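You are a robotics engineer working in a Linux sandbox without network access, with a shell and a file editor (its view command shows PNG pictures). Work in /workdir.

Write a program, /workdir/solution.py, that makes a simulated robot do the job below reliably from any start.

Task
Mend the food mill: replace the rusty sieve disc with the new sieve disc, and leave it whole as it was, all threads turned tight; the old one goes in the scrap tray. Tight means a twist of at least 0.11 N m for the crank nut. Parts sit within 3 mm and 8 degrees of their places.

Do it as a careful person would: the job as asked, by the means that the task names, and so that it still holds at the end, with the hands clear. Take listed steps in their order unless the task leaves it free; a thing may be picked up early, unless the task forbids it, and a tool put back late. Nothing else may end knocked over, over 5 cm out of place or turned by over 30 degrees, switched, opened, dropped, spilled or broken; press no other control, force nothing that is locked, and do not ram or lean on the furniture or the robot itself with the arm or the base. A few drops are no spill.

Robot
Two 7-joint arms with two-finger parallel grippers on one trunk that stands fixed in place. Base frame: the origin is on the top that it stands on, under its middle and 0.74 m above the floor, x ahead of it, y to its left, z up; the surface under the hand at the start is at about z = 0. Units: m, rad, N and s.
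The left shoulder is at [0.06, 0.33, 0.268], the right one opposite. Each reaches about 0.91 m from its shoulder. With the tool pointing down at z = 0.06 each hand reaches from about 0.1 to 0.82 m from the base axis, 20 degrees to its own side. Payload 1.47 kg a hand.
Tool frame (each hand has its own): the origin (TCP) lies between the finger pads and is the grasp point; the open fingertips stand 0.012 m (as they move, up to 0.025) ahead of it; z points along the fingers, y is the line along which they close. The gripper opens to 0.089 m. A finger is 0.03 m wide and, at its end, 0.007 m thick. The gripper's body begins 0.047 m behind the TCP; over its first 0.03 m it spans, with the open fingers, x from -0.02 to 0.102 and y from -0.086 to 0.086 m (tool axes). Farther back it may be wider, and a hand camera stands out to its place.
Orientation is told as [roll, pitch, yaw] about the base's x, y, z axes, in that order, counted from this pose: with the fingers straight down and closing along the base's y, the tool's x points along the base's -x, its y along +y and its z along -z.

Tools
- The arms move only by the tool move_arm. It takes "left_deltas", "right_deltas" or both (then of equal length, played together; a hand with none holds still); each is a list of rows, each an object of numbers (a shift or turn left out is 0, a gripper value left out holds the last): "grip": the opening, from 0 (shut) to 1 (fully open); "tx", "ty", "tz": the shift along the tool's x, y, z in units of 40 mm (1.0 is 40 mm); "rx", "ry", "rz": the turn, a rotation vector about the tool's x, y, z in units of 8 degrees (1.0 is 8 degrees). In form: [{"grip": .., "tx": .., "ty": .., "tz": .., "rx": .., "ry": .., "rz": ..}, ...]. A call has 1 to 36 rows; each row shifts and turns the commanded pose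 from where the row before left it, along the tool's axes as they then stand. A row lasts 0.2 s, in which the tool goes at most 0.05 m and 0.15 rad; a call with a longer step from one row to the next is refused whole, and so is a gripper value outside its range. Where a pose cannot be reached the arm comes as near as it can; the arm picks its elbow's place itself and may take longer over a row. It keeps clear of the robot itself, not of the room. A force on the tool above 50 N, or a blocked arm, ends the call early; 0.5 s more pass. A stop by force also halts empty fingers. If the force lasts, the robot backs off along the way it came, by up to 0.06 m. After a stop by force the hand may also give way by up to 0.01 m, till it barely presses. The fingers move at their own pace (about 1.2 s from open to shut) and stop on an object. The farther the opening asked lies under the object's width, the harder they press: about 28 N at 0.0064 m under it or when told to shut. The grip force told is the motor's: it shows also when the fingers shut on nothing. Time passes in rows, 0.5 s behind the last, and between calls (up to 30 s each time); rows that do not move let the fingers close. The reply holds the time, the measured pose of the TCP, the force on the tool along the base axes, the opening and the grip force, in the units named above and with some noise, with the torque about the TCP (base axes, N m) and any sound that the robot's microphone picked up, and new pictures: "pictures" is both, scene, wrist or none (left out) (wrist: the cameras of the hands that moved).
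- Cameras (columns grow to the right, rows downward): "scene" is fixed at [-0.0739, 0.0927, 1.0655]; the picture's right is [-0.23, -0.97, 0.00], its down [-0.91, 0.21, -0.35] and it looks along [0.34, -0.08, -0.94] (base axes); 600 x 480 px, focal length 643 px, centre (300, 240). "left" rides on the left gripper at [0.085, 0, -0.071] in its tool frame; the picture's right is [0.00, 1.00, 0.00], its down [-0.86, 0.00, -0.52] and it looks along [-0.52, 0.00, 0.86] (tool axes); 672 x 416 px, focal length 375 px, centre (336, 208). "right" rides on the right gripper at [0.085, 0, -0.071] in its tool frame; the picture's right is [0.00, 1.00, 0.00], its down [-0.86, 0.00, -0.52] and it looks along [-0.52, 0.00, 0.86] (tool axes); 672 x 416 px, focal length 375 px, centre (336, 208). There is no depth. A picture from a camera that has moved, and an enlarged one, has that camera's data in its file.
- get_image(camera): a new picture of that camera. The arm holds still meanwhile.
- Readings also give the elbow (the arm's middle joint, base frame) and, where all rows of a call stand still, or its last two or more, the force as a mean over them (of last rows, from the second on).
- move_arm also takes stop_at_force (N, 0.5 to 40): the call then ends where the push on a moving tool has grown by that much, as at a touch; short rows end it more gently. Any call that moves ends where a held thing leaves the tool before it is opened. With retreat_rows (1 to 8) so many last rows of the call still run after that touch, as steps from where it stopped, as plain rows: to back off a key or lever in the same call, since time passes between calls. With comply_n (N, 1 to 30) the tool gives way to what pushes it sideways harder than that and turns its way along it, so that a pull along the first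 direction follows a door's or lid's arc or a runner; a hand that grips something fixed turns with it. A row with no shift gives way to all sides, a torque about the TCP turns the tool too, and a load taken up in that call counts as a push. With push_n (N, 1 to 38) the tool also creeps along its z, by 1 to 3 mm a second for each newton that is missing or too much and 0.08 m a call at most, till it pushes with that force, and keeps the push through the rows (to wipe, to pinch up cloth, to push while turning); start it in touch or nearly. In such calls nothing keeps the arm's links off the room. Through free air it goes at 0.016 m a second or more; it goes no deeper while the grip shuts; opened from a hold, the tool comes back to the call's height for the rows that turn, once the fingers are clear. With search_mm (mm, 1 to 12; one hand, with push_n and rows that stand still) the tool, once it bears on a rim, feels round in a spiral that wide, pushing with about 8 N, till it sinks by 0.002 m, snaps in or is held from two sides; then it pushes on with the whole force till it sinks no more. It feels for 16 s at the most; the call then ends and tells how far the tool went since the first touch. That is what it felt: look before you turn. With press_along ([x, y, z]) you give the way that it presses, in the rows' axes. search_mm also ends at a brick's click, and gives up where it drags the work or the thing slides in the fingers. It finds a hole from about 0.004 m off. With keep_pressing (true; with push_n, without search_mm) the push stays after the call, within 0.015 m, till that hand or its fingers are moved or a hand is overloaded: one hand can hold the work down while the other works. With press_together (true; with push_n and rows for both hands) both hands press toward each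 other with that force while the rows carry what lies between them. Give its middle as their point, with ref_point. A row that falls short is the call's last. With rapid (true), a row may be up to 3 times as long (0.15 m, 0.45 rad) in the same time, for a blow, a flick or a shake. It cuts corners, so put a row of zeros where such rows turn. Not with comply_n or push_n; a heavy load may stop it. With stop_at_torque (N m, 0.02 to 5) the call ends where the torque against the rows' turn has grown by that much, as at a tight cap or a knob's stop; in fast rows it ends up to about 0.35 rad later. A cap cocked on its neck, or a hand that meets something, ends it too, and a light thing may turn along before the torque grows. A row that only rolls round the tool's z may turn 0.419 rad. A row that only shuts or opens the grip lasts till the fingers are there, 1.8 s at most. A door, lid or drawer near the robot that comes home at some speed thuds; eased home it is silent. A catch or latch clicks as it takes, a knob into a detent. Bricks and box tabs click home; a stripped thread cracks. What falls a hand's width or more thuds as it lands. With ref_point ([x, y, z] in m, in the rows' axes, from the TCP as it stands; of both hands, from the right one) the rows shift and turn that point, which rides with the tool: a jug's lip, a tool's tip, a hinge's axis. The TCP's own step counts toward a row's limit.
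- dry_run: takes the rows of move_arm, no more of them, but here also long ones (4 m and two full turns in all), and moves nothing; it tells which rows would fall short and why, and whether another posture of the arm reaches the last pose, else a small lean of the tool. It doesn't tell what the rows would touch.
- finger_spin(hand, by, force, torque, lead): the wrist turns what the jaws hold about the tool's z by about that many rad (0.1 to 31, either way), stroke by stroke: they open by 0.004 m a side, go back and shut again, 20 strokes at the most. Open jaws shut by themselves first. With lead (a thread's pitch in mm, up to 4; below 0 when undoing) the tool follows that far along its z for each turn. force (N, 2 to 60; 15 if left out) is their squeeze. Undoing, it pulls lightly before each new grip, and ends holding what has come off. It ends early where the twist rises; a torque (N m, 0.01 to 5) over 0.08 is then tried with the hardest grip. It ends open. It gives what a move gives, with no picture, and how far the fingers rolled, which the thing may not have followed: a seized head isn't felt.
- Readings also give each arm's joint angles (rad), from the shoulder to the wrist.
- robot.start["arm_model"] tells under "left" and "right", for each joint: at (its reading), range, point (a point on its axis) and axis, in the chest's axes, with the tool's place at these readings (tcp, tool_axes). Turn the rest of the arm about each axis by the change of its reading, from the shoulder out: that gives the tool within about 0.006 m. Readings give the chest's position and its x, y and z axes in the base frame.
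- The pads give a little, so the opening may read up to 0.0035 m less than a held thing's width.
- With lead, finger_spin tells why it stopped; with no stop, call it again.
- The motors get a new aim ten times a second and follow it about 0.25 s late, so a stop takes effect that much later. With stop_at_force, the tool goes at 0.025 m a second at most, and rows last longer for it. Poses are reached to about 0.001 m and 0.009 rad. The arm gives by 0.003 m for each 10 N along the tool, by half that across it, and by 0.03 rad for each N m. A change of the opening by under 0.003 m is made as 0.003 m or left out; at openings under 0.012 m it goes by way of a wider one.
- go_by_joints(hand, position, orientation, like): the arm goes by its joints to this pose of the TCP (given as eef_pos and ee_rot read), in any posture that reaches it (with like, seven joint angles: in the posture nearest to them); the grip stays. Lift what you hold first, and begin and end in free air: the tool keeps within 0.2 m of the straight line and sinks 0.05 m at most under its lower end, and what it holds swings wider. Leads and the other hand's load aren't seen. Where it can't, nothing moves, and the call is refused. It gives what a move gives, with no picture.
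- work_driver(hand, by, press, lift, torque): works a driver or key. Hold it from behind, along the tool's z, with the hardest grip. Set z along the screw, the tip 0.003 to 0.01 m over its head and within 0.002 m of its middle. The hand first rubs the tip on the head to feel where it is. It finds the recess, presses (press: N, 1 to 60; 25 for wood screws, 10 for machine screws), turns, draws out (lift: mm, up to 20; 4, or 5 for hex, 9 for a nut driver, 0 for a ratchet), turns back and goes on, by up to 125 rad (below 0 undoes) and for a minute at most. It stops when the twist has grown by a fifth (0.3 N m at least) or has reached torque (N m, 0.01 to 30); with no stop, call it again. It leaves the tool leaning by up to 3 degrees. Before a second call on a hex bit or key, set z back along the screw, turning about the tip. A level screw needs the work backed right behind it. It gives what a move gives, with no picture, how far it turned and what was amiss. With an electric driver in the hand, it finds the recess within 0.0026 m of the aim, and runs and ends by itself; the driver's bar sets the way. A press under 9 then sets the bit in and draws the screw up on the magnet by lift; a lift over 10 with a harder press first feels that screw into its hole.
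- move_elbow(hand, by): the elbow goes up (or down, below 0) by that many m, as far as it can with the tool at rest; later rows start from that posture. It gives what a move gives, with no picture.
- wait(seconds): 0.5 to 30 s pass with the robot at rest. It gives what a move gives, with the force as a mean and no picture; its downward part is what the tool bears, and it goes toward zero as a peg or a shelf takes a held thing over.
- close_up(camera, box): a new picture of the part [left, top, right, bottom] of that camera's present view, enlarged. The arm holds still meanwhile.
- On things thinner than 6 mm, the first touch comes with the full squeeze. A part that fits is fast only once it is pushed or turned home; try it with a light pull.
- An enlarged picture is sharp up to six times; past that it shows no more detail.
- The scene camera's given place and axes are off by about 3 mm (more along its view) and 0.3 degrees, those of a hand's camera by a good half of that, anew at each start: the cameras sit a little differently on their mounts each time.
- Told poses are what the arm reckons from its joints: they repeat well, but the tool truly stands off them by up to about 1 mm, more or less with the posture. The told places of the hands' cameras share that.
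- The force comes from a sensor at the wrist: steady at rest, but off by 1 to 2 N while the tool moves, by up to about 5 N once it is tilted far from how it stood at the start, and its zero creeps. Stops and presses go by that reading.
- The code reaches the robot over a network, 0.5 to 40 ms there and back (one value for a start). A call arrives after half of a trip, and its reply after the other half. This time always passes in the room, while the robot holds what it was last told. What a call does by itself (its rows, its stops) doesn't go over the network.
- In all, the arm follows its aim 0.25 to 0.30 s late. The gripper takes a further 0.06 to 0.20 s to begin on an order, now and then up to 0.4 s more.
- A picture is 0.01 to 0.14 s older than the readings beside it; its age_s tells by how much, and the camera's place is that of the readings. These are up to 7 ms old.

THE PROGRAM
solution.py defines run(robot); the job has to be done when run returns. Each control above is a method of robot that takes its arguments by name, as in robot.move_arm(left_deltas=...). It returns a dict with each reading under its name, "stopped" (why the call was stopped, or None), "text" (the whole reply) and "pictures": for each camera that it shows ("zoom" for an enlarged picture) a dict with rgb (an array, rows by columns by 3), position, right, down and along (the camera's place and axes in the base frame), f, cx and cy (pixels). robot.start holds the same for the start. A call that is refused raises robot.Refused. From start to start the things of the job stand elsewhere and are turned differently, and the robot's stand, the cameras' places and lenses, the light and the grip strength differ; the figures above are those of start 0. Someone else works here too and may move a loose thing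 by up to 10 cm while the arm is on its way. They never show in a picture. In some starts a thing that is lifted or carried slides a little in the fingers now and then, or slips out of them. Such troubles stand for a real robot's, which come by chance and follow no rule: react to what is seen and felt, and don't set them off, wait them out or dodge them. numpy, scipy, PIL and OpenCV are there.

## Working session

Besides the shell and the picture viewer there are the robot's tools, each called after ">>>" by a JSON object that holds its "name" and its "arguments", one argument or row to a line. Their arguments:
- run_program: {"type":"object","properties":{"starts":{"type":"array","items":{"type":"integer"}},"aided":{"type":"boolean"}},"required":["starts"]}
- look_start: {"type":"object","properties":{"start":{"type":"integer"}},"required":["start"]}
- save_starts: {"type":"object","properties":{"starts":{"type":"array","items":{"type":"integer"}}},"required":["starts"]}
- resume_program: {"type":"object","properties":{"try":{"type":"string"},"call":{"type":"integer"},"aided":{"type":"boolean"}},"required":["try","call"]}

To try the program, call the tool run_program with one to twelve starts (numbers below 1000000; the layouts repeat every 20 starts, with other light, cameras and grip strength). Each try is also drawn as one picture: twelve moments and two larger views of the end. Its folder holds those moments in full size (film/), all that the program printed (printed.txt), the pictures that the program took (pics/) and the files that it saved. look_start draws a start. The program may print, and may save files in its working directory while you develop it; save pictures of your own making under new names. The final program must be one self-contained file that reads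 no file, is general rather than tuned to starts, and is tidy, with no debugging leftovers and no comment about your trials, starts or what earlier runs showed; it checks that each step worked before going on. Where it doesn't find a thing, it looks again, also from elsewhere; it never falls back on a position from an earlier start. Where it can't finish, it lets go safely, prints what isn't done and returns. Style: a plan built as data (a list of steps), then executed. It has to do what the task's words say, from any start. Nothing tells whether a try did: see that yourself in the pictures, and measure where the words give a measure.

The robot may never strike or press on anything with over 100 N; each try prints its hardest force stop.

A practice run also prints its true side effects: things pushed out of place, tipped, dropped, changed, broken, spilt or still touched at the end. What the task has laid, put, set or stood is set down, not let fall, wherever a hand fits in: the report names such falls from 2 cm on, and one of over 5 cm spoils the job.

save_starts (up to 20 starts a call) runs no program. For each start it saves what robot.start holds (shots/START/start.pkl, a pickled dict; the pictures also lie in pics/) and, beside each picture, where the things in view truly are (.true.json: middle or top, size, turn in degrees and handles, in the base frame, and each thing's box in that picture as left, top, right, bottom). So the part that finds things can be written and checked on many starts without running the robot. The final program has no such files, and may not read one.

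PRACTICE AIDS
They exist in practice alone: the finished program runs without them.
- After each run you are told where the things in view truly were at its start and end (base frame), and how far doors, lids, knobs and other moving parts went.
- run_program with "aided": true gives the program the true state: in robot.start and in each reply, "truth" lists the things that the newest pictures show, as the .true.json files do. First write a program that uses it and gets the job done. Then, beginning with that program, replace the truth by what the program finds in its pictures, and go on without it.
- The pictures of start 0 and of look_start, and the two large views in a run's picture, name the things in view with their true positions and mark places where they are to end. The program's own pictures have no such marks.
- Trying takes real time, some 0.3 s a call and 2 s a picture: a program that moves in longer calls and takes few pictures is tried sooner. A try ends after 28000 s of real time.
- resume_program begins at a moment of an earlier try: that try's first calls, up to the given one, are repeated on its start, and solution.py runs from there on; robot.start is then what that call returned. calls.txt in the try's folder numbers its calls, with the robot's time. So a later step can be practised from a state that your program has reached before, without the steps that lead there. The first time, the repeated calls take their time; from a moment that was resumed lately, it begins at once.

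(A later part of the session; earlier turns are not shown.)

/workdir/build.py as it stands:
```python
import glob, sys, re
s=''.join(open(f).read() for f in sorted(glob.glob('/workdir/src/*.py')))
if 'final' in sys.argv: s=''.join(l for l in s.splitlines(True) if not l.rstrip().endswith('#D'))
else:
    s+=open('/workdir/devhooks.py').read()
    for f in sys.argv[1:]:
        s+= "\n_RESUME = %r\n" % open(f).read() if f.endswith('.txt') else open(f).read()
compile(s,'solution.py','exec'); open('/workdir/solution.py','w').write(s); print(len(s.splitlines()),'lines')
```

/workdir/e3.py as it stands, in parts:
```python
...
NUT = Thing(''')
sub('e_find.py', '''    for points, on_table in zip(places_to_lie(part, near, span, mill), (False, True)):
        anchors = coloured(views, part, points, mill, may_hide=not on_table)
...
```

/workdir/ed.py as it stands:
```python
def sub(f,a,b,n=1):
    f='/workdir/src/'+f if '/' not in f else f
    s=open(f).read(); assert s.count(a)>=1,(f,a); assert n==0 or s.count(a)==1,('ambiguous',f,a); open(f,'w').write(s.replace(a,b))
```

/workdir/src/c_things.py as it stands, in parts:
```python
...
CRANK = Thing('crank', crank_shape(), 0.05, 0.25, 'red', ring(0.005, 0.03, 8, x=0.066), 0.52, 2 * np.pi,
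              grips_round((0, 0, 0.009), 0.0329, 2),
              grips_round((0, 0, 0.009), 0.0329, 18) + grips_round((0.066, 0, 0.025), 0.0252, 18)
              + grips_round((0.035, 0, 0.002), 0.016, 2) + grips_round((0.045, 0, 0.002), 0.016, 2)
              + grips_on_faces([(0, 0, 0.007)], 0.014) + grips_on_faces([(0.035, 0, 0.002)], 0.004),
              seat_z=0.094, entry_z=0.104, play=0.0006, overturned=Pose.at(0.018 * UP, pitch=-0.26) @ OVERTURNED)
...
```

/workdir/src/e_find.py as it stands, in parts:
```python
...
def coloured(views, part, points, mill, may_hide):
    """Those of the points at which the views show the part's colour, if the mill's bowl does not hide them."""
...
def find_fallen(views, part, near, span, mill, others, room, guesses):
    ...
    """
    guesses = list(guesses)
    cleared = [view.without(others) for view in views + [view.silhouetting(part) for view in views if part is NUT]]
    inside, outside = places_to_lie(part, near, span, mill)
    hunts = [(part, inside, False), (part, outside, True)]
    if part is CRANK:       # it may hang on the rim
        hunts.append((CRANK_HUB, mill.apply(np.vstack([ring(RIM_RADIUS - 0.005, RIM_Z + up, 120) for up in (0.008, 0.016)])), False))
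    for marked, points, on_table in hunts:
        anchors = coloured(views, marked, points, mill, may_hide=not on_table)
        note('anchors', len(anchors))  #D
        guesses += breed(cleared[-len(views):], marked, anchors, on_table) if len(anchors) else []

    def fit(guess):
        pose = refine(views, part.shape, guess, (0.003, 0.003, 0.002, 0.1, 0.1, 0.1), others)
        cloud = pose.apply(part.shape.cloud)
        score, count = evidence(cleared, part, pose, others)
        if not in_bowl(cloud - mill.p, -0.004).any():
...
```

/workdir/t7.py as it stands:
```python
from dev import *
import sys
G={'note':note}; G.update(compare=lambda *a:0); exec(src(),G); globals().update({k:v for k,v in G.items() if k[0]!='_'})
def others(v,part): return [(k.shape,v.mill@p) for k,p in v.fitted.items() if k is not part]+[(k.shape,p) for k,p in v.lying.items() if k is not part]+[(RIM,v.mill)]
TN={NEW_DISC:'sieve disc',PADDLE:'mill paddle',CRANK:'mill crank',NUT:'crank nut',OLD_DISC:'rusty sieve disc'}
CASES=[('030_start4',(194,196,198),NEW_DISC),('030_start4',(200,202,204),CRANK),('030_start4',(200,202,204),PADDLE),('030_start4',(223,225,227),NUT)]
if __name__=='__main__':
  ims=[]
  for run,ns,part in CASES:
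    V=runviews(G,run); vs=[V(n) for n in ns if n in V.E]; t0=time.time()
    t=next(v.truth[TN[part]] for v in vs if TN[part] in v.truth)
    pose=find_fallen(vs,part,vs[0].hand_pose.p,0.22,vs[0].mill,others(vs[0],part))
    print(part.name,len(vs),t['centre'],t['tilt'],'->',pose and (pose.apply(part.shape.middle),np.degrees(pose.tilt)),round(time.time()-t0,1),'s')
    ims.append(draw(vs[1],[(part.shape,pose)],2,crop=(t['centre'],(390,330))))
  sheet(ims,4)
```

```bash
cd /workdir && export OMP_NUM_THREADS=1 OPENBLAS_NUM_THREADS=1; python3 t9.py 049_start237:277,284,290 cols=1; grep -n "anchors\|fallen" runs/049_start237/log.txt | sed -n 4,18p | cut -c1-150
```

```text
0 049_237 277 crank z0.24 d0.02 t165 -> err 8 | [0, 1, 0] 3s 0.75x305@(0.395,-0.416,0.018)/167 0.49x307@(0.392,-0.420,0.028)/174 -0.30x0@(0.201,-0.091,0.094)/0
1 049_237 284 crank z0.42 d0.02 t165 -> err 7 | [0, 4, 0] 3s 0.79x302@(0.395,-0.417,0.019)/168 0.71x293@(0.394,-0.418,0.034)/176 0.45x311@(0.395,-0.417,0.005)/3
2 049_237 290 crank z0.24 d0.03 t165 -> none | [0, 0, 0] 0s -0.30x0@(0.201,-0.091,0.094)/0 0.00x0@(0.201,-0.091,0.112)/165
190:  [277 511s] anchors 0
191:  [277 511s] anchors 0
192:  [277 511s] anchors 0
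193:  [277 511s] fallen crank -0.30x0@(0.201,-0.091,0.094)/0 -0.00x2@(0.201,-0.091,0.112)/165 -2.65x307@(0.348,-0.448,0.161)/164
194:  [284 523s] anchors 0
195:  [284 523s] anchors 4
196:  [284 523s] anchors 0
197:  [284 523s] fallen crank 0.79x306@(0.395,-0.417,0.021)/171 0.45x301@(0.396,-0.416,0.001)/3 -0.30x0@(0.201,-0.091,0.094)/0
198:  [290 537s] anchors 0
199:  [290 537s] anchors 0
200:  [290 537s] anchors 0
201:  [290 537s] fallen crank 0.80x300@(0.395,-0.416,0.018)/166 -0.30x0@(0.201,-0.091,0.094)/0 0.00x0@(0.201,-0.091,0.112)/165
220:  [332 640s] anchors 0
221:  [332 640s] anchors 144
222:  [332 640s] anchors 0
```

View /workdir/a.png

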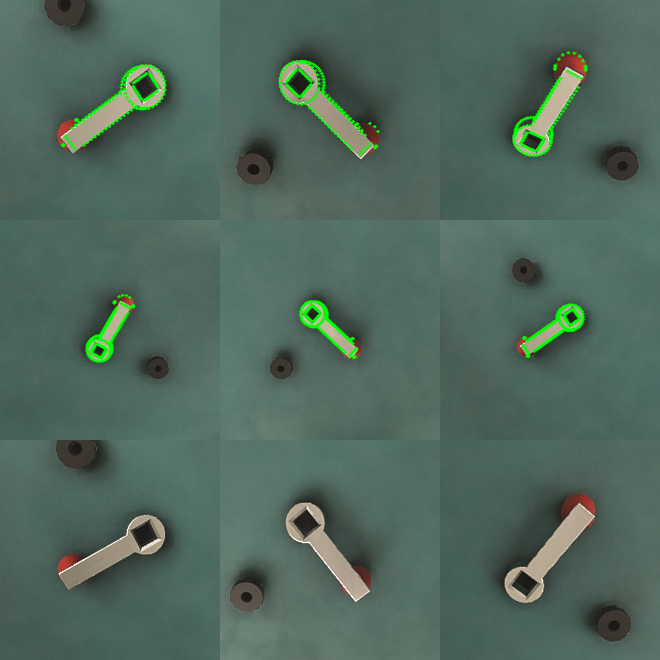

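```bash
cd /workdir && export OMP_NUM_THREADS=1 OPENBLAS_NUM_THREADS=1; time python3 t23.py "part=crank" out=c0.txt max=8 043 044 046 047 048 049 052; python3 - <<'E'
from ed import sub
sub('e_find.py',"anchors = coloured(views, marked, points, mill, may_hide=not on_table)","anchors = coloured(views, marked, points, mill, may_hide=not on_table or part is CRANK)")
E
time python3 t23.py "part=crank" out=c1.txt max=8 043 044 046 047 048 049 052; diff <(cut -d'|' -f1 c0.txt | sed 's/err [0-9]$/ok/; s/err [0-9] $/ok/') <(cut -d'|' -f1 c1.txt| sed 's/err [0-9] $/ok/')
```

```text
86 cases; right 69 none 17 wrong 0
Still running in the background as job /tmp/bash_jobs.1000/5872fec7c122 (pid 6328).
real	6m20.121s
user	12m7.771s
sys	0m5.194s
```

```bash
cd /workdir && cat /tmp/bash_jobs.1000/5872fec7c122/stdout; grep none c1.txt | cut -c1-170
```

```text
86 cases; right 69 none 17 wrong 0
86 cases; right 74 none 9 wrong 3
20,22c20,22
< 046_29 742 crank z0.24 d0.03 t165 -> none 
< 046_29 780 crank z0.24 d0.03 t165 -> none 
< 046_29 787 crank z0.42 d0.03 t165 -> none 
---
> 046_29 742 crank z0.24 d0.03 t165 -> ok
> 046_29 780 crank z0.24 d0.03 t165 -> err 11 
> 046_29 787 crank z0.42 d0.03 t165 -> ok
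37c37
< 047_219 194 crank z0.24 d0.03 t164 -> none 
---
> 047_219 194 crank z0.24 d0.03 t164 -> err 10 
52,53c52,53
< 048_32 663 crank z0.42 d0.1 t165 -> err 10 
< 048_32 670 crank z0.24 d0.03 t165 -> none 
---
> 048_32 663 crank z0.42 d0.1 t165 -> err 11 
> 048_32 670 crank z0.24 d0.03 t165 -> err 11 
69c69
< 048_37 747 crank z0.24 d0.05 t165 -> none 
---
> 048_37 747 crank z0.24 d0.05 t165 -> ok
72c72
< 048_37 775 crank z0.24 d0.03 t165 -> none 
---
> 048_37 775 crank z0.24 d0.03 t165 -> ok
83c83
< 049_237 290 crank z0.24 d0.03 t165 -> none 
---
> 049_237 290 crank z0.24 d0.03 t165 -> ok
046_23 1138 crank z0.42 d0.78 t0 -> none | [0, 0, 0] 0s -0.30x0@(0.220,-0.089,0.094)/0 0.00x0@(0.220,-0.089,0.112)/165
046_23 1669 crank z0.42 d0.78 t0 -> none | [0, 0, 0] 1s -0.30x0@(0.220,-0.089,0.094)/0 0.00x0@(0.220,-0.089,0.112)/165
046_23 1720 crank z0.42 d0.78 t0 -> none | [0, 0, 0] 0s -0.30x0@(0.220,-0.089,0.094)/0 0.00x0@(0.220,-0.089,0.112)/165
046_23 1740 crank z0.42 d0.78 t0 -> none | [0, 0, 0] 0s -0.30x0@(0.220,-0.089,0.094)/0 0.00x0@(0.220,-0.089,0.112)/165
046_23 1781 crank z0.42 d0.78 t0 -> none | [0, 0, 0] 0s -0.30x0@(0.220,-0.089,0.094)/0 0.00x0@(0.220,-0.089,0.112)/165
046_29 717 crank z0.42 d0.03 t165 -> none | [0, 0, 130] 4s 0.08x161@(0.354,-0.130,0.089)/119 0.05x157@(0.366,-0.140,0.082)/70 0.06x169@(0.339,-0.157,0.088)/74
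046_31 890 crank z0.42 d0.05 t165 -> none | [0, 0, 63] 4s 0.07x109@(0.328,-0.069,0.088)/69 0.07x117@(0.322,-0.077,0.085)/70 0.09x139@(0.308,-0.069,0.091)/96
048_37 754 crank z0.42 d0.05 t165 -> none | [0, 0, 0] 1s 0.00x29@(0.203,-0.088,0.112)/165 -0.31x32@(0.200,-0.089,0.094)/1
048_39 678 crank z0.42 d0.09 t100 -> none | [0, 14, 180] 7s -0.28x13@(0.457,-0.124,0.021)/102 -0.29x19@(0.458,-0.134,0.016)/99 0.13x83@(0.440,-0.136,0.014)/81
```

```bash
cd /workdir && python3 build.py final && cp solution.py old/final_v2.py && rm -rf old/src_v11 && cp -r src old/src_v11
```

```text
2213 lines
```

>>> {"name": "run_program", "arguments": {
  "starts": [300,301,302,303,304,305,306,307,308,309,310,311]
}}

```text
start 300: the program ran to its end; ended at 2439 s after 1541 calls; force stops 0; side effects: none; picture: runs/054_start300/film.png
truly, at the start (base frame, m): food mill bowl middle [0.265, -0.015, 0.059], turned -142.0 degrees; sieve disc middle [0.349, -0.301, 0.01], turned -163.0 degrees; mill paddle middle [0.212, -0.045, 0.07], turned -142.0 degrees; mill crank middle [0.193, -0.059, 0.11], turned -142.0 degrees; crank nut middle [0.219, -0.04, 0.117], turned -142.0 degrees; rusty sieve disc middle [0.219, -0.04, 0.042], turned -142.0 degrees; scrap tray inside top [0.3, 0.27, 0.004], turned -90.0 degrees; leaflet middle [0.572, -0.148, 0.133], turned -88.0 degrees; scrap tray middle [0.3, 0.27, 0.01], turned -90.0 degrees
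truly, at the end (base frame, m): food mill bowl middle [0.223, 0.034, 0.059], turned 66.0 degrees; mill paddle middle [0.256, 0.085, 0.07], turned 68.0 degrees; rusty sieve disc middle [0.304, 0.27, 0.014], turned -136.0 degrees; scrap tray inside top [0.3, 0.27, 0.004], turned -90.0 degrees
put the rusty disc in the scrap tray: the left hand met something on its way down
put the rusty disc in the scrap tray: the left hand met something on its way down
put the rusty disc in the scrap tray: the left hand met something on its way down
put the rusty disc in the scrap tray: the left hand met something on its way down
put the rusty disc in the scrap tray: the left hand met something on its way down
put the rusty disc in the scrap tray: the left hand met something on its way down
put the rusty disc in the scrap tray: the rusty sieve disc slipped out of the fingers
put the crank back: the crank does not go onto the post
put the crank back: the crank does not go onto the post
put the crank back: the crank slipped out of the fingers
put the crank back: the crank does not go onto the post
put the crank back: the crank does not go onto the post
put the crank back: the crank does not go onto the post
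put the crank back: the crank does not go onto the post
put the crank back: the crank does not go onto the post
put the crank back: the crank does not go onto the post
put the crank back: the crank does not go onto the post
put the crank back: the crank does not go onto the post
put the crank back: the crank does not go onto the post
put the crank back: the crank does not go onto the post
put the crank back: the crank does not go onto the post
put the crank back: the crank does not go onto the post
put the crank back: the crank does not go onto the post
put the crank back: the crank does not go onto the post
put the crank back: the crank does not go onto the post
put the crank back: the crank does not go onto the post
put the crank back: the crank does not go onto the post
Not done: put the crank back; start the crank nut on its thread; turn the crank nut tight; check that the mill is whole; take the hands clear

start 301: the program ran to its end; ended at 666 s after 359 calls; force stops 0; side effects: none; picture: runs/054_start301/film.png
truly, at the start (base frame, m): food mill bowl middle [0.208, -0.015, 0.059], turned -85.0 degrees; sieve disc middle [0.336, -0.268, 0.01], turned 176.0 degrees; mill paddle middle [0.203, -0.075, 0.07], turned -85.0 degrees; mill crank middle [0.206, -0.099, 0.11], turned -85.0 degrees; crank nut middle [0.203, -0.066, 0.117], turned -85.0 degrees; rusty sieve disc middle [0.203, -0.066, 0.042], turned -85.0 degrees; scrap tray inside top [0.3, 0.27, 0.004], turned -90.0 degrees; leaflet middle [0.601, 0.019, 0.133], turned -109.0 degrees; scrap tray middle [0.3, 0.27, 0.01], turned -90.0 degrees
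truly, at the end (base frame, m): food mill bowl middle [0.21, -0.017, 0.059], turned -86.0 degrees; mill paddle middle [0.206, -0.077, 0.07], turned -86.0 degrees; rusty sieve disc middle [0.3, 0.272, 0.014], turned -39.0 degrees; scrap tray inside top [0.3, 0.27, 0.004], turned -90.0 degrees
The mill is mended.

start 302: the program ran to its end; ended at 690 s after 359 calls; force stops 0; side effects: none; picture: runs/054_start302/film.png
truly, at the start (base frame, m): food mill bowl middle [0.318, -0.039, 0.059], turned -91.0 degrees; sieve disc middle [0.332, -0.313, 0.01], turned 16.0 degrees; mill paddle middle [0.309, -0.098, 0.07], turned -91.0 degrees; mill crank middle [0.309, -0.122, 0.11], turned -91.0 degrees; crank nut middle [0.309, -0.09, 0.117], turned -91.0 degrees; rusty sieve disc middle [0.309, -0.09, 0.042], turned -91.0 degrees; scrap tray inside top [0.25, 0.32, 0.004], turned -90.0 degrees; leaflet middle [0.592, -0.04, 0.133], turned -96.0 degrees
truly, at the end (base frame, m): food mill bowl middle [0.318, -0.04, 0.059], turned -92.0 degrees; sieve disc middle [0.308, -0.091, 0.042], turned 73.0 degrees; mill paddle middle [0.308, -0.099, 0.07], turned -88.0 degrees; mill crank middle [0.308, -0.122, 0.11], turned -90.0 degrees; rusty sieve disc middle [0.251, 0.322, 0.014], turned -47.0 degrees; scrap tray inside top [0.25, 0.32, 0.004], turned -90.0 degrees
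put the new disc in: the new sieve disc slipped out of the fingers
The mill is mended.

start 303: the program ran to its end; ended at 647 s after 330 calls; force stops 0; side effects: none; picture: runs/054_start303/film.png
truly, at the start (base frame, m): food mill bowl middle [0.247, -0.044, 0.059], turned -110.0 degrees; sieve disc middle [0.303, -0.353, 0.01], turned -136.0 degrees; mill paddle middle [0.219, -0.097, 0.07], turned -110.0 degrees; mill crank middle [0.211, -0.119, 0.11], turned -110.0 degrees; crank nut middle [0.222, -0.089, 0.117], turned -110.0 degrees; rusty sieve disc middle [0.222, -0.089, 0.042], turned -110.0 degrees; scrap tray inside top [0.3, 0.27, 0.004], turned -90.0 degrees; leaflet middle [0.608, -0.1, 0.133], turned -75.0 degrees; scrap tray middle [0.3, 0.27, 0.01], turned -90.0 degrees
truly, at the end (base frame, m): food mill bowl middle [0.248, -0.045, 0.059], turned -110.0 degrees; sieve disc middle [0.222, -0.091, 0.042], turned -73.0 degrees; mill paddle middle [0.22, -0.099, 0.07], turned -109.0 degrees; mill crank middle [0.212, -0.121, 0.11], turned -111.0 degrees; crank nut middle [0.223, -0.091, 0.117], turned -140.0 degrees; rusty sieve disc middle [0.3, 0.271, 0.014], turned -63.0 degrees; scrap tray inside top [0.3, 0.27, 0.004], turned -90.0 degrees
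The mill is mended.

start 304: the program ran to its end; ended at 658 s after 337 calls; force stops 0; side effects: none; picture: runs/054_start304/film.png
truly, at the start (base frame, m): food mill bowl middle [0.317, 0.02, 0.059], turned -95.0 degrees; sieve disc middle [0.338, -0.249, 0.01], turned -3.0 degrees; mill paddle middle [0.303, -0.039, 0.07], turned -95.0 degrees; mill crank middle [0.301, -0.063, 0.11], turned -95.0 degrees; crank nut middle [0.304, -0.031, 0.117], turned -95.0 degrees; rusty sieve disc middle [0.304, -0.031, 0.042], turned -95.0 degrees; scrap tray inside top [0.3, 0.27, 0.004], turned -90.0 degrees; leaflet middle [0.592, -0.022, 0.133], turned -105.0 degrees; scrap tray middle [0.3, 0.27, 0.01], turned -90.0 degrees
truly, at the end (base frame, m): food mill bowl middle [0.318, 0.017, 0.059], turned -95.0 degrees; sieve disc middle [0.305, -0.033, 0.042], turned 38.0 degrees; mill paddle middle [0.305, -0.041, 0.07], turned -91.0 degrees; mill crank middle [0.304, -0.064, 0.11], turned -93.0 degrees; crank nut middle [0.305, -0.033, 0.117], turned 98.0 degrees; rusty sieve disc middle [0.301, 0.272, 0.014], turned -54.0 degrees; scrap tray inside top [0.3, 0.27, 0.004], turned -90.0 degrees
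The mill is mended.

start 305: the program ran to its end; ended at 706 s after 353 calls; force stops 0; side effects: none; picture: runs/054_start305/film.png
truly, at the start (base frame, m): food mill bowl middle [0.38, -0.017, 0.059], turned -60.0 degrees; sieve disc middle [0.197, -0.311, 0.01], turned 17.0 degrees; mill paddle middle [0.402, -0.074, 0.07], turned -60.0 degrees; mill crank middle [0.414, -0.094, 0.11], turned -60.0 degrees; crank nut middle [0.398, -0.066, 0.117], turned -60.0 degrees; rusty sieve disc middle [0.398, -0.066, 0.042], turned -60.0 degrees; leaflet middle [0.668, -0.004, 0.133], turned -89.0 degrees; scrap tray middle [0.3, 0.27, 0.01], turned -90.0 degrees
truly, at the end (base frame, m): food mill bowl middle [0.378, -0.016, 0.059], turned -62.0 degrees; sieve disc middle [0.395, -0.066, 0.042], turned 82.0 degrees; mill paddle middle [0.399, -0.073, 0.07], turned -63.0 degrees; mill crank middle [0.409, -0.094, 0.11], turned -65.0 degrees; rusty sieve disc middle [0.299, 0.272, 0.014], turned -21.0 degrees; scrap tray inside top [0.3, 0.27, 0.004], turned -90.0 degrees
put the new disc in: the new sieve disc slipped out of the fingers
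put the new disc in: the new sieve disc is not where it was expected
The mill is mended.

start 306: the program ran to its end; ended at 649 s after 339 calls; force stops 0; side effects: none; picture: runs/054_start306/film.png
truly, at the start (base frame, m): food mill bowl middle [0.342, -0.044, 0.059], turned -89.0 degrees; sieve disc middle [0.241, -0.284, 0.01], turned -93.0 degrees; mill paddle middle [0.334, -0.104, 0.07], turned -89.0 degrees; mill crank middle [0.335, -0.127, 0.11], turned -89.0 degrees; crank nut middle [0.334, -0.095, 0.117], turned -89.0 degrees; rusty sieve disc middle [0.334, -0.095, 0.042], turned -89.0 degrees; scrap tray inside top [0.3, 0.27, 0.004], turned -90.0 degrees; leaflet middle [0.621, -0.071, 0.133], turned -104.0 degrees
truly, at the end (base frame, m): food mill bowl middle [0.34, -0.044, 0.059], turned -87.0 degrees; sieve disc middle [0.334, -0.095, 0.042], turned -67.0 degrees; mill paddle middle [0.334, -0.104, 0.07], turned -89.0 degrees; mill crank middle [0.334, -0.127, 0.11], turned -90.0 degrees; rusty sieve disc middle [0.301, 0.27, 0.014], turned -43.0 degrees; scrap tray inside top [0.3, 0.27, 0.004], turned -90.0 degrees
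The mill is mended.

start 307: the program ran to its end; ended at 611 s after 316 calls; force stops 0; side effects: none; picture: runs/054_start307/film.png
truly, at the start (base frame, m): food mill bowl middle [0.304, 0.003, 0.059], turned -71.0 degrees; sieve disc middle [0.245, -0.293, 0.01], turned 118.0 degrees; mill paddle middle [0.316, -0.056, 0.07], turned -71.0 degrees; mill crank middle [0.324, -0.078, 0.11], turned -71.0 degrees; crank nut middle [0.313, -0.048, 0.117], turned -71.0 degrees; rusty sieve disc middle [0.313, -0.048, 0.042], turned -71.0 degrees; scrap tray inside top [0.3, 0.27, 0.004], turned -90.0 degrees; leaflet middle [0.652, -0.005, 0.133], turned -95.0 degrees; scrap tray middle [0.3, 0.27, 0.01], turned -90.0 degrees
truly, at the end (base frame, m): food mill bowl middle [0.304, 0.001, 0.059], turned -71.0 degrees; rusty sieve disc middle [0.3, 0.272, 0.014], turned -31.0 degrees; scrap tray inside top [0.3, 0.27, 0.004], turned -90.0 degrees
The mill is mended.

start 308: the program ran to its end; ended at 637 s after 323 calls; force stops 0; side effects: none; picture: runs/054_start308/film.png
truly, at the start (base frame, m): food mill bowl middle [0.379, -0.146, 0.059], turned -75.0 degrees; sieve disc middle [0.209, -0.45, 0.01], turned -15.0 degrees; mill paddle middle [0.386, -0.206, 0.07], turned -75.0 degrees; mill crank middle [0.393, -0.228, 0.11], turned -75.0 degrees; crank nut middle [0.384, -0.197, 0.117], turned -75.0 degrees; rusty sieve disc middle [0.384, -0.197, 0.042], turned -75.0 degrees; scrap tray inside top [0.3, 0.12, 0.004], turned -90.0 degrees; scrap tray middle [0.3, 0.12, 0.01], turned -90.0 degrees; leaflet middle [0.647, -0.24, 0.133], turned -89.0 degrees
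truly, at the end (base frame, m): food mill bowl middle [0.377, -0.146, 0.059], turned -75.0 degrees; sieve disc middle [0.383, -0.198, 0.042], turned 48.0 degrees; mill paddle middle [0.385, -0.206, 0.07], turned -74.0 degrees; mill crank middle [0.391, -0.228, 0.11], turned -76.0 degrees; rusty sieve disc middle [0.3, 0.121, 0.014], turned -75.0 degrees; scrap tray inside top [0.3, 0.12, 0.004], turned -90.0 degrees
The mill is mended.

start 309: the program ran to its end; ended at 724 s after 372 calls; force stops 0; side effects: none; picture: runs/054_start309/film.png
truly, at the start (base frame, m): food mill bowl middle [0.321, -0.017, 0.059], turned -90.0 degrees; sieve disc middle [0.227, -0.27, 0.01], turned -167.0 degrees; mill paddle middle [0.313, -0.077, 0.07], turned -90.0 degrees; mill crank middle [0.313, -0.1, 0.11], turned -90.0 degrees; crank nut middle [0.313, -0.068, 0.117], turned -90.0 degrees; rusty sieve disc middle [0.313, -0.068, 0.042], turned -90.0 degrees; scrap tray inside top [0.25, 0.32, 0.004], turned -90.0 degrees; leaflet middle [0.585, 0.006, 0.133], turned -99.0 degrees
truly, at the end (base frame, m): food mill bowl middle [0.323, -0.018, 0.059], turned -91.0 degrees; rusty sieve disc middle [0.25, 0.323, 0.014], turned -55.0 degrees; scrap tray inside top [0.25, 0.32, 0.004], turned -90.0 degrees
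put the new disc in: the new sieve disc slipped out of the fingers
The mill is mended.

start 310: the program ran to its end; ended at 627 s after 327 calls; force stops 0; side effects: none; picture: runs/054_start310/film.png
truly, at the start (base frame, m): food mill bowl middle [0.347, 0.112, 0.059], turned -95.0 degrees; sieve disc middle [0.162, -0.181, 0.01], turned -6.0 degrees; mill paddle middle [0.332, 0.053, 0.07], turned -95.0 degrees; mill crank middle [0.331, 0.03, 0.11], turned -95.0 degrees; crank nut middle [0.334, 0.062, 0.117], turned -95.0 degrees; rusty sieve disc middle [0.334, 0.062, 0.042], turned -95.0 degrees; scrap tray inside top [0.3, 0.37, 0.004], turned -90.0 degrees; scrap tray middle [0.3, 0.37, 0.01], turned -90.0 degrees; leaflet middle [0.615, 0.063, 0.133], turned -97.0 degrees
truly, at the end (base frame, m): food mill bowl middle [0.347, 0.113, 0.059], turned -94.0 degrees; rusty sieve disc middle [0.3, 0.37, 0.014], turned -41.0 degrees; scrap tray inside top [0.3, 0.37, 0.004], turned -90.0 degrees; scrap tray middle [0.3, 0.37, 0.01], turned -90.0 degrees
The mill is mended.

start 311: the program ran to its end; ended at 621 s after 320 calls; force stops 0; side effects: none; picture: runs/054_start311/film.png
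truly, at the start (base frame, m): food mill bowl middle [0.263, 0.015, 0.059], turned -96.0 degrees; sieve disc middle [0.296, -0.238, 0.01], turned -105.0 degrees; mill paddle middle [0.248, -0.044, 0.07], turned -96.0 degrees; mill crank middle [0.246, -0.067, 0.11], turned -96.0 degrees; crank nut middle [0.249, -0.035, 0.117], turned -96.0 degrees; rusty sieve disc middle [0.249, -0.035, 0.042], turned -96.0 degrees; scrap tray inside top [0.3, 0.27, 0.004], turned -90.0 degrees; scrap tray middle [0.3, 0.27, 0.01], turned -90.0 degrees; leaflet middle [0.646, 0.01, 0.133], turned -81.0 degrees
truly, at the end (base frame, m): food mill bowl middle [0.263, 0.012, 0.059], turned -99.0 degrees; sieve disc middle [0.246, -0.038, 0.042], turned -69.0 degrees; mill paddle middle [0.245, -0.045, 0.07], turned -99.0 degrees; mill crank middle [0.242, -0.068, 0.11], turned -100.0 degrees; crank nut middle [0.247, -0.037, 0.117], turned -3.0 degrees; rusty sieve disc middle [0.301, 0.272, 0.014], turned -42.0 degrees; scrap tray inside top [0.3, 0.27, 0.004], turned -90.0 degrees
The mill is mended.
```

View /workdir/runs/054_start300/film.png

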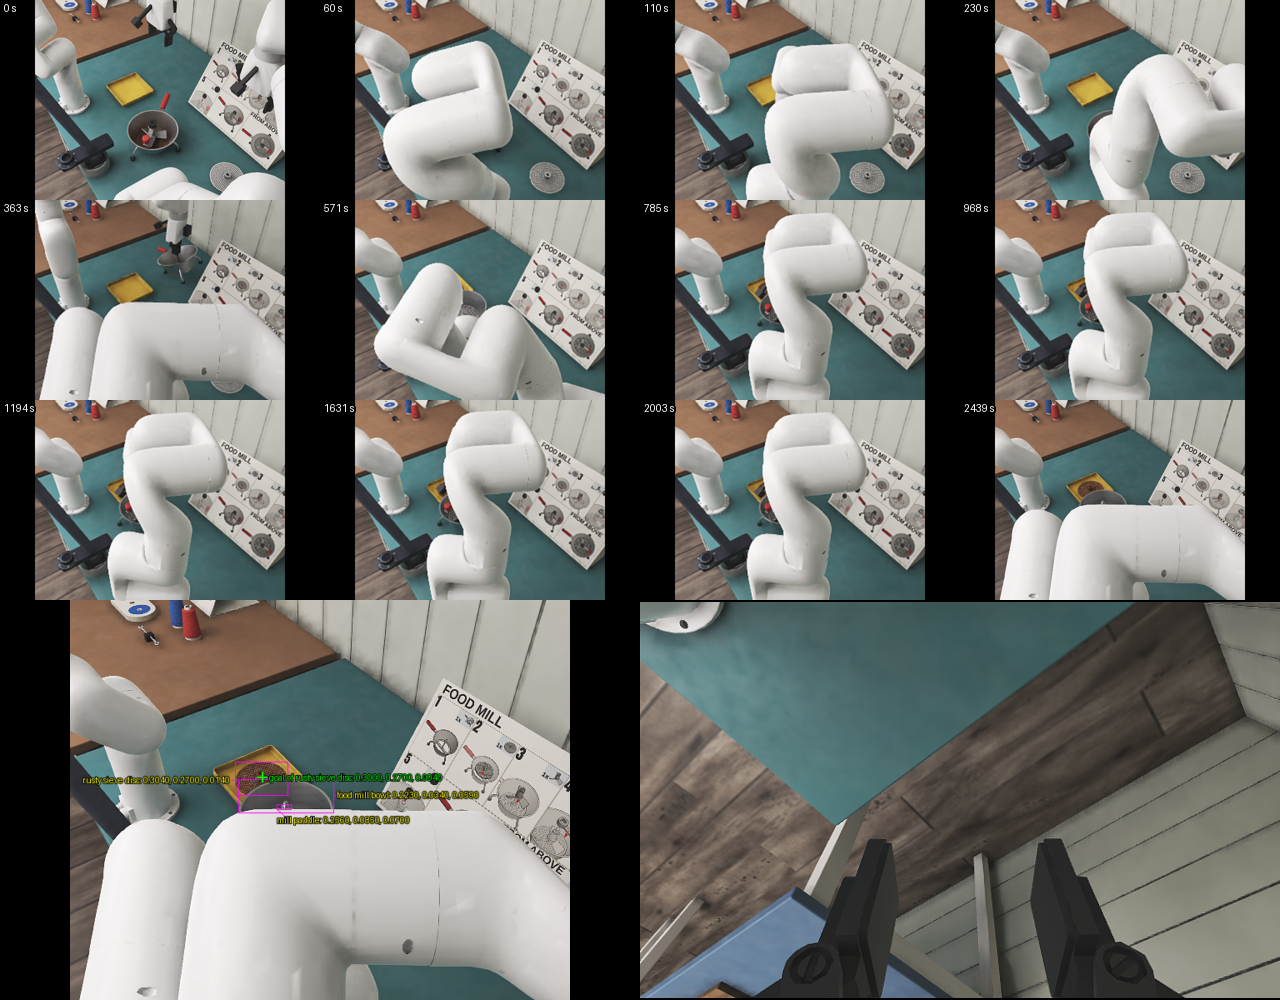

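```bash
cd /workdir; ls runs/054_start300/pics/*.png | wc -l; ls runs/054_start300/pics/*.png | sed 's/.*\///' | sort -V | head -70 | tr '\n' ' '; grep -n get_image runs/054_start300/calls.txt | head -70 | awk '{printf "%s@%s ", $1, $2}'
```

```text
147
000_left.png 000_right.png 000_scene.png 006_left.png 009_left.png 011_left.png 015_right.png 018_right.png 020_right.png 023_right.png 025_right.png 029_right.png 032_right.png 036_right.png 040_right.png 115_right.png 122_right.png 126_right.png 131_right.png 144_right.png 151_right.png 160_right.png 163_right.png 174_right.png 188_right.png 199_left.png 201_left.png 203_left.png 205_left.png 210_left.png 213_left.png 257_left.png 260_left.png 262_left.png 264_left.png 266_left.png 268_left.png 271_left.png 274_left.png 277_left.png 292_left.png 299_left.png 305_left.png 318_right.png 323_right.png 327_right.png 337_right.png 346_right.png 350_right.png 358_right.png 369_right.png 378_right.png 381_right.png 390_right.png 439_right.png 445_right.png 449_right.png 452_right.png 457_right.png 506_right.png 508_right.png 510_right.png 518_right.png 521_right.png 529_right.png 578_right.png 584_right.png 588_right.png 591_right.png 595_right.png 5:5@9.5 7:7@11.7 9:9@15.9 12:12@22.6 14:14@24.8 16:16@29.0 18:18@39.1 20:20@42.9 23:23@48.1 25:25@51.8 29:29@56.6 32:32@60.9 92:92@176.8 98:98@186.9 102:102@193.3 106:106@199.4 117:117@219.8 123:123@230.2 131:131@243.2 134:134@248.2 144:144@269.6 156:156@291.1 166:166@311.2 168:168@314.9 170:170@318.6 172:172@322.3 176:176@325.3 179:179@331.6 220:220@405.9 222:222@409.6 224:224@413.4 226:226@415.4 228:228@426.2 230:230@430.0 232:232@433.8 235:235@443.6 238:238@450.1 252:252@478.8 258:258@489.5 264:264@497.7 276:276@519.3 281:281@526.3 285:285@534.0 294:294@549.6 303:303@567.0 306:306@571.3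 314:314@588.9 324:324@606.9 333:333@624.8 336:336@629.5 344:344@648.6 391:391@722.6 397:397@732.7 401:401@735.5 404:404@740.1 408:408@747.9 456:456@817.7 458:458@821.5 460:460@825.2 467:467@844.2 470:470@848.8 478:478@862.9 525:525@932.6 531:531@942.7 535:535@945.5 538:538@950.1 542:542@957.7 590:590@1028.2 596:596@1038.0 600:600@1040.7 
```

```bash
cd /workdir; ls; ls runs | tail -20
```

```text
a.png
aided1.py
b.png
build.py
c0.txt
c1.txt
dev.py
devhooks.py
e1.py
e2.py
e3.py
ed.py
ends.sh
f.sh
found.pkl
h0.pkl
h1.pkl
joints.py
lastv.py
lg.sh
m0.png
m1.png
m2l.pkl
m2left.pkl
m2r.pkl
m2right.pkl
m9r.pkl
mj2.pkl
mj9.pkl
mont.py
mot1.py
n0.txt
n1.txt
old
pics
runs
shots
solution.py
src
start0
t1.py
t10.py
t11.py
t12.py
t13.py
t14.py
t15.py
t16.py
t17.py
t18.py
t19.py
t2.py
t20.py
t21.py
t22.py
t23.py
t24.py
t25.py
t26.py
t27.py
t3.py
t4.py
t5.py
t6.py
t7.py
t8.py
t9.py
x1.py
x2.py
x3.py
x4.py
x5.py
xb.py
xdrop.py
xloop.py
yaws.py
053_start260
053_start261
053_start262
053_start263
053_start264
053_start265
053_start266
053_start267
054_start300
054_start301
054_start302
054_start303
054_start304
054_start305
054_start306
054_start307
054_start308
054_start309
054_start310
054_start311
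```

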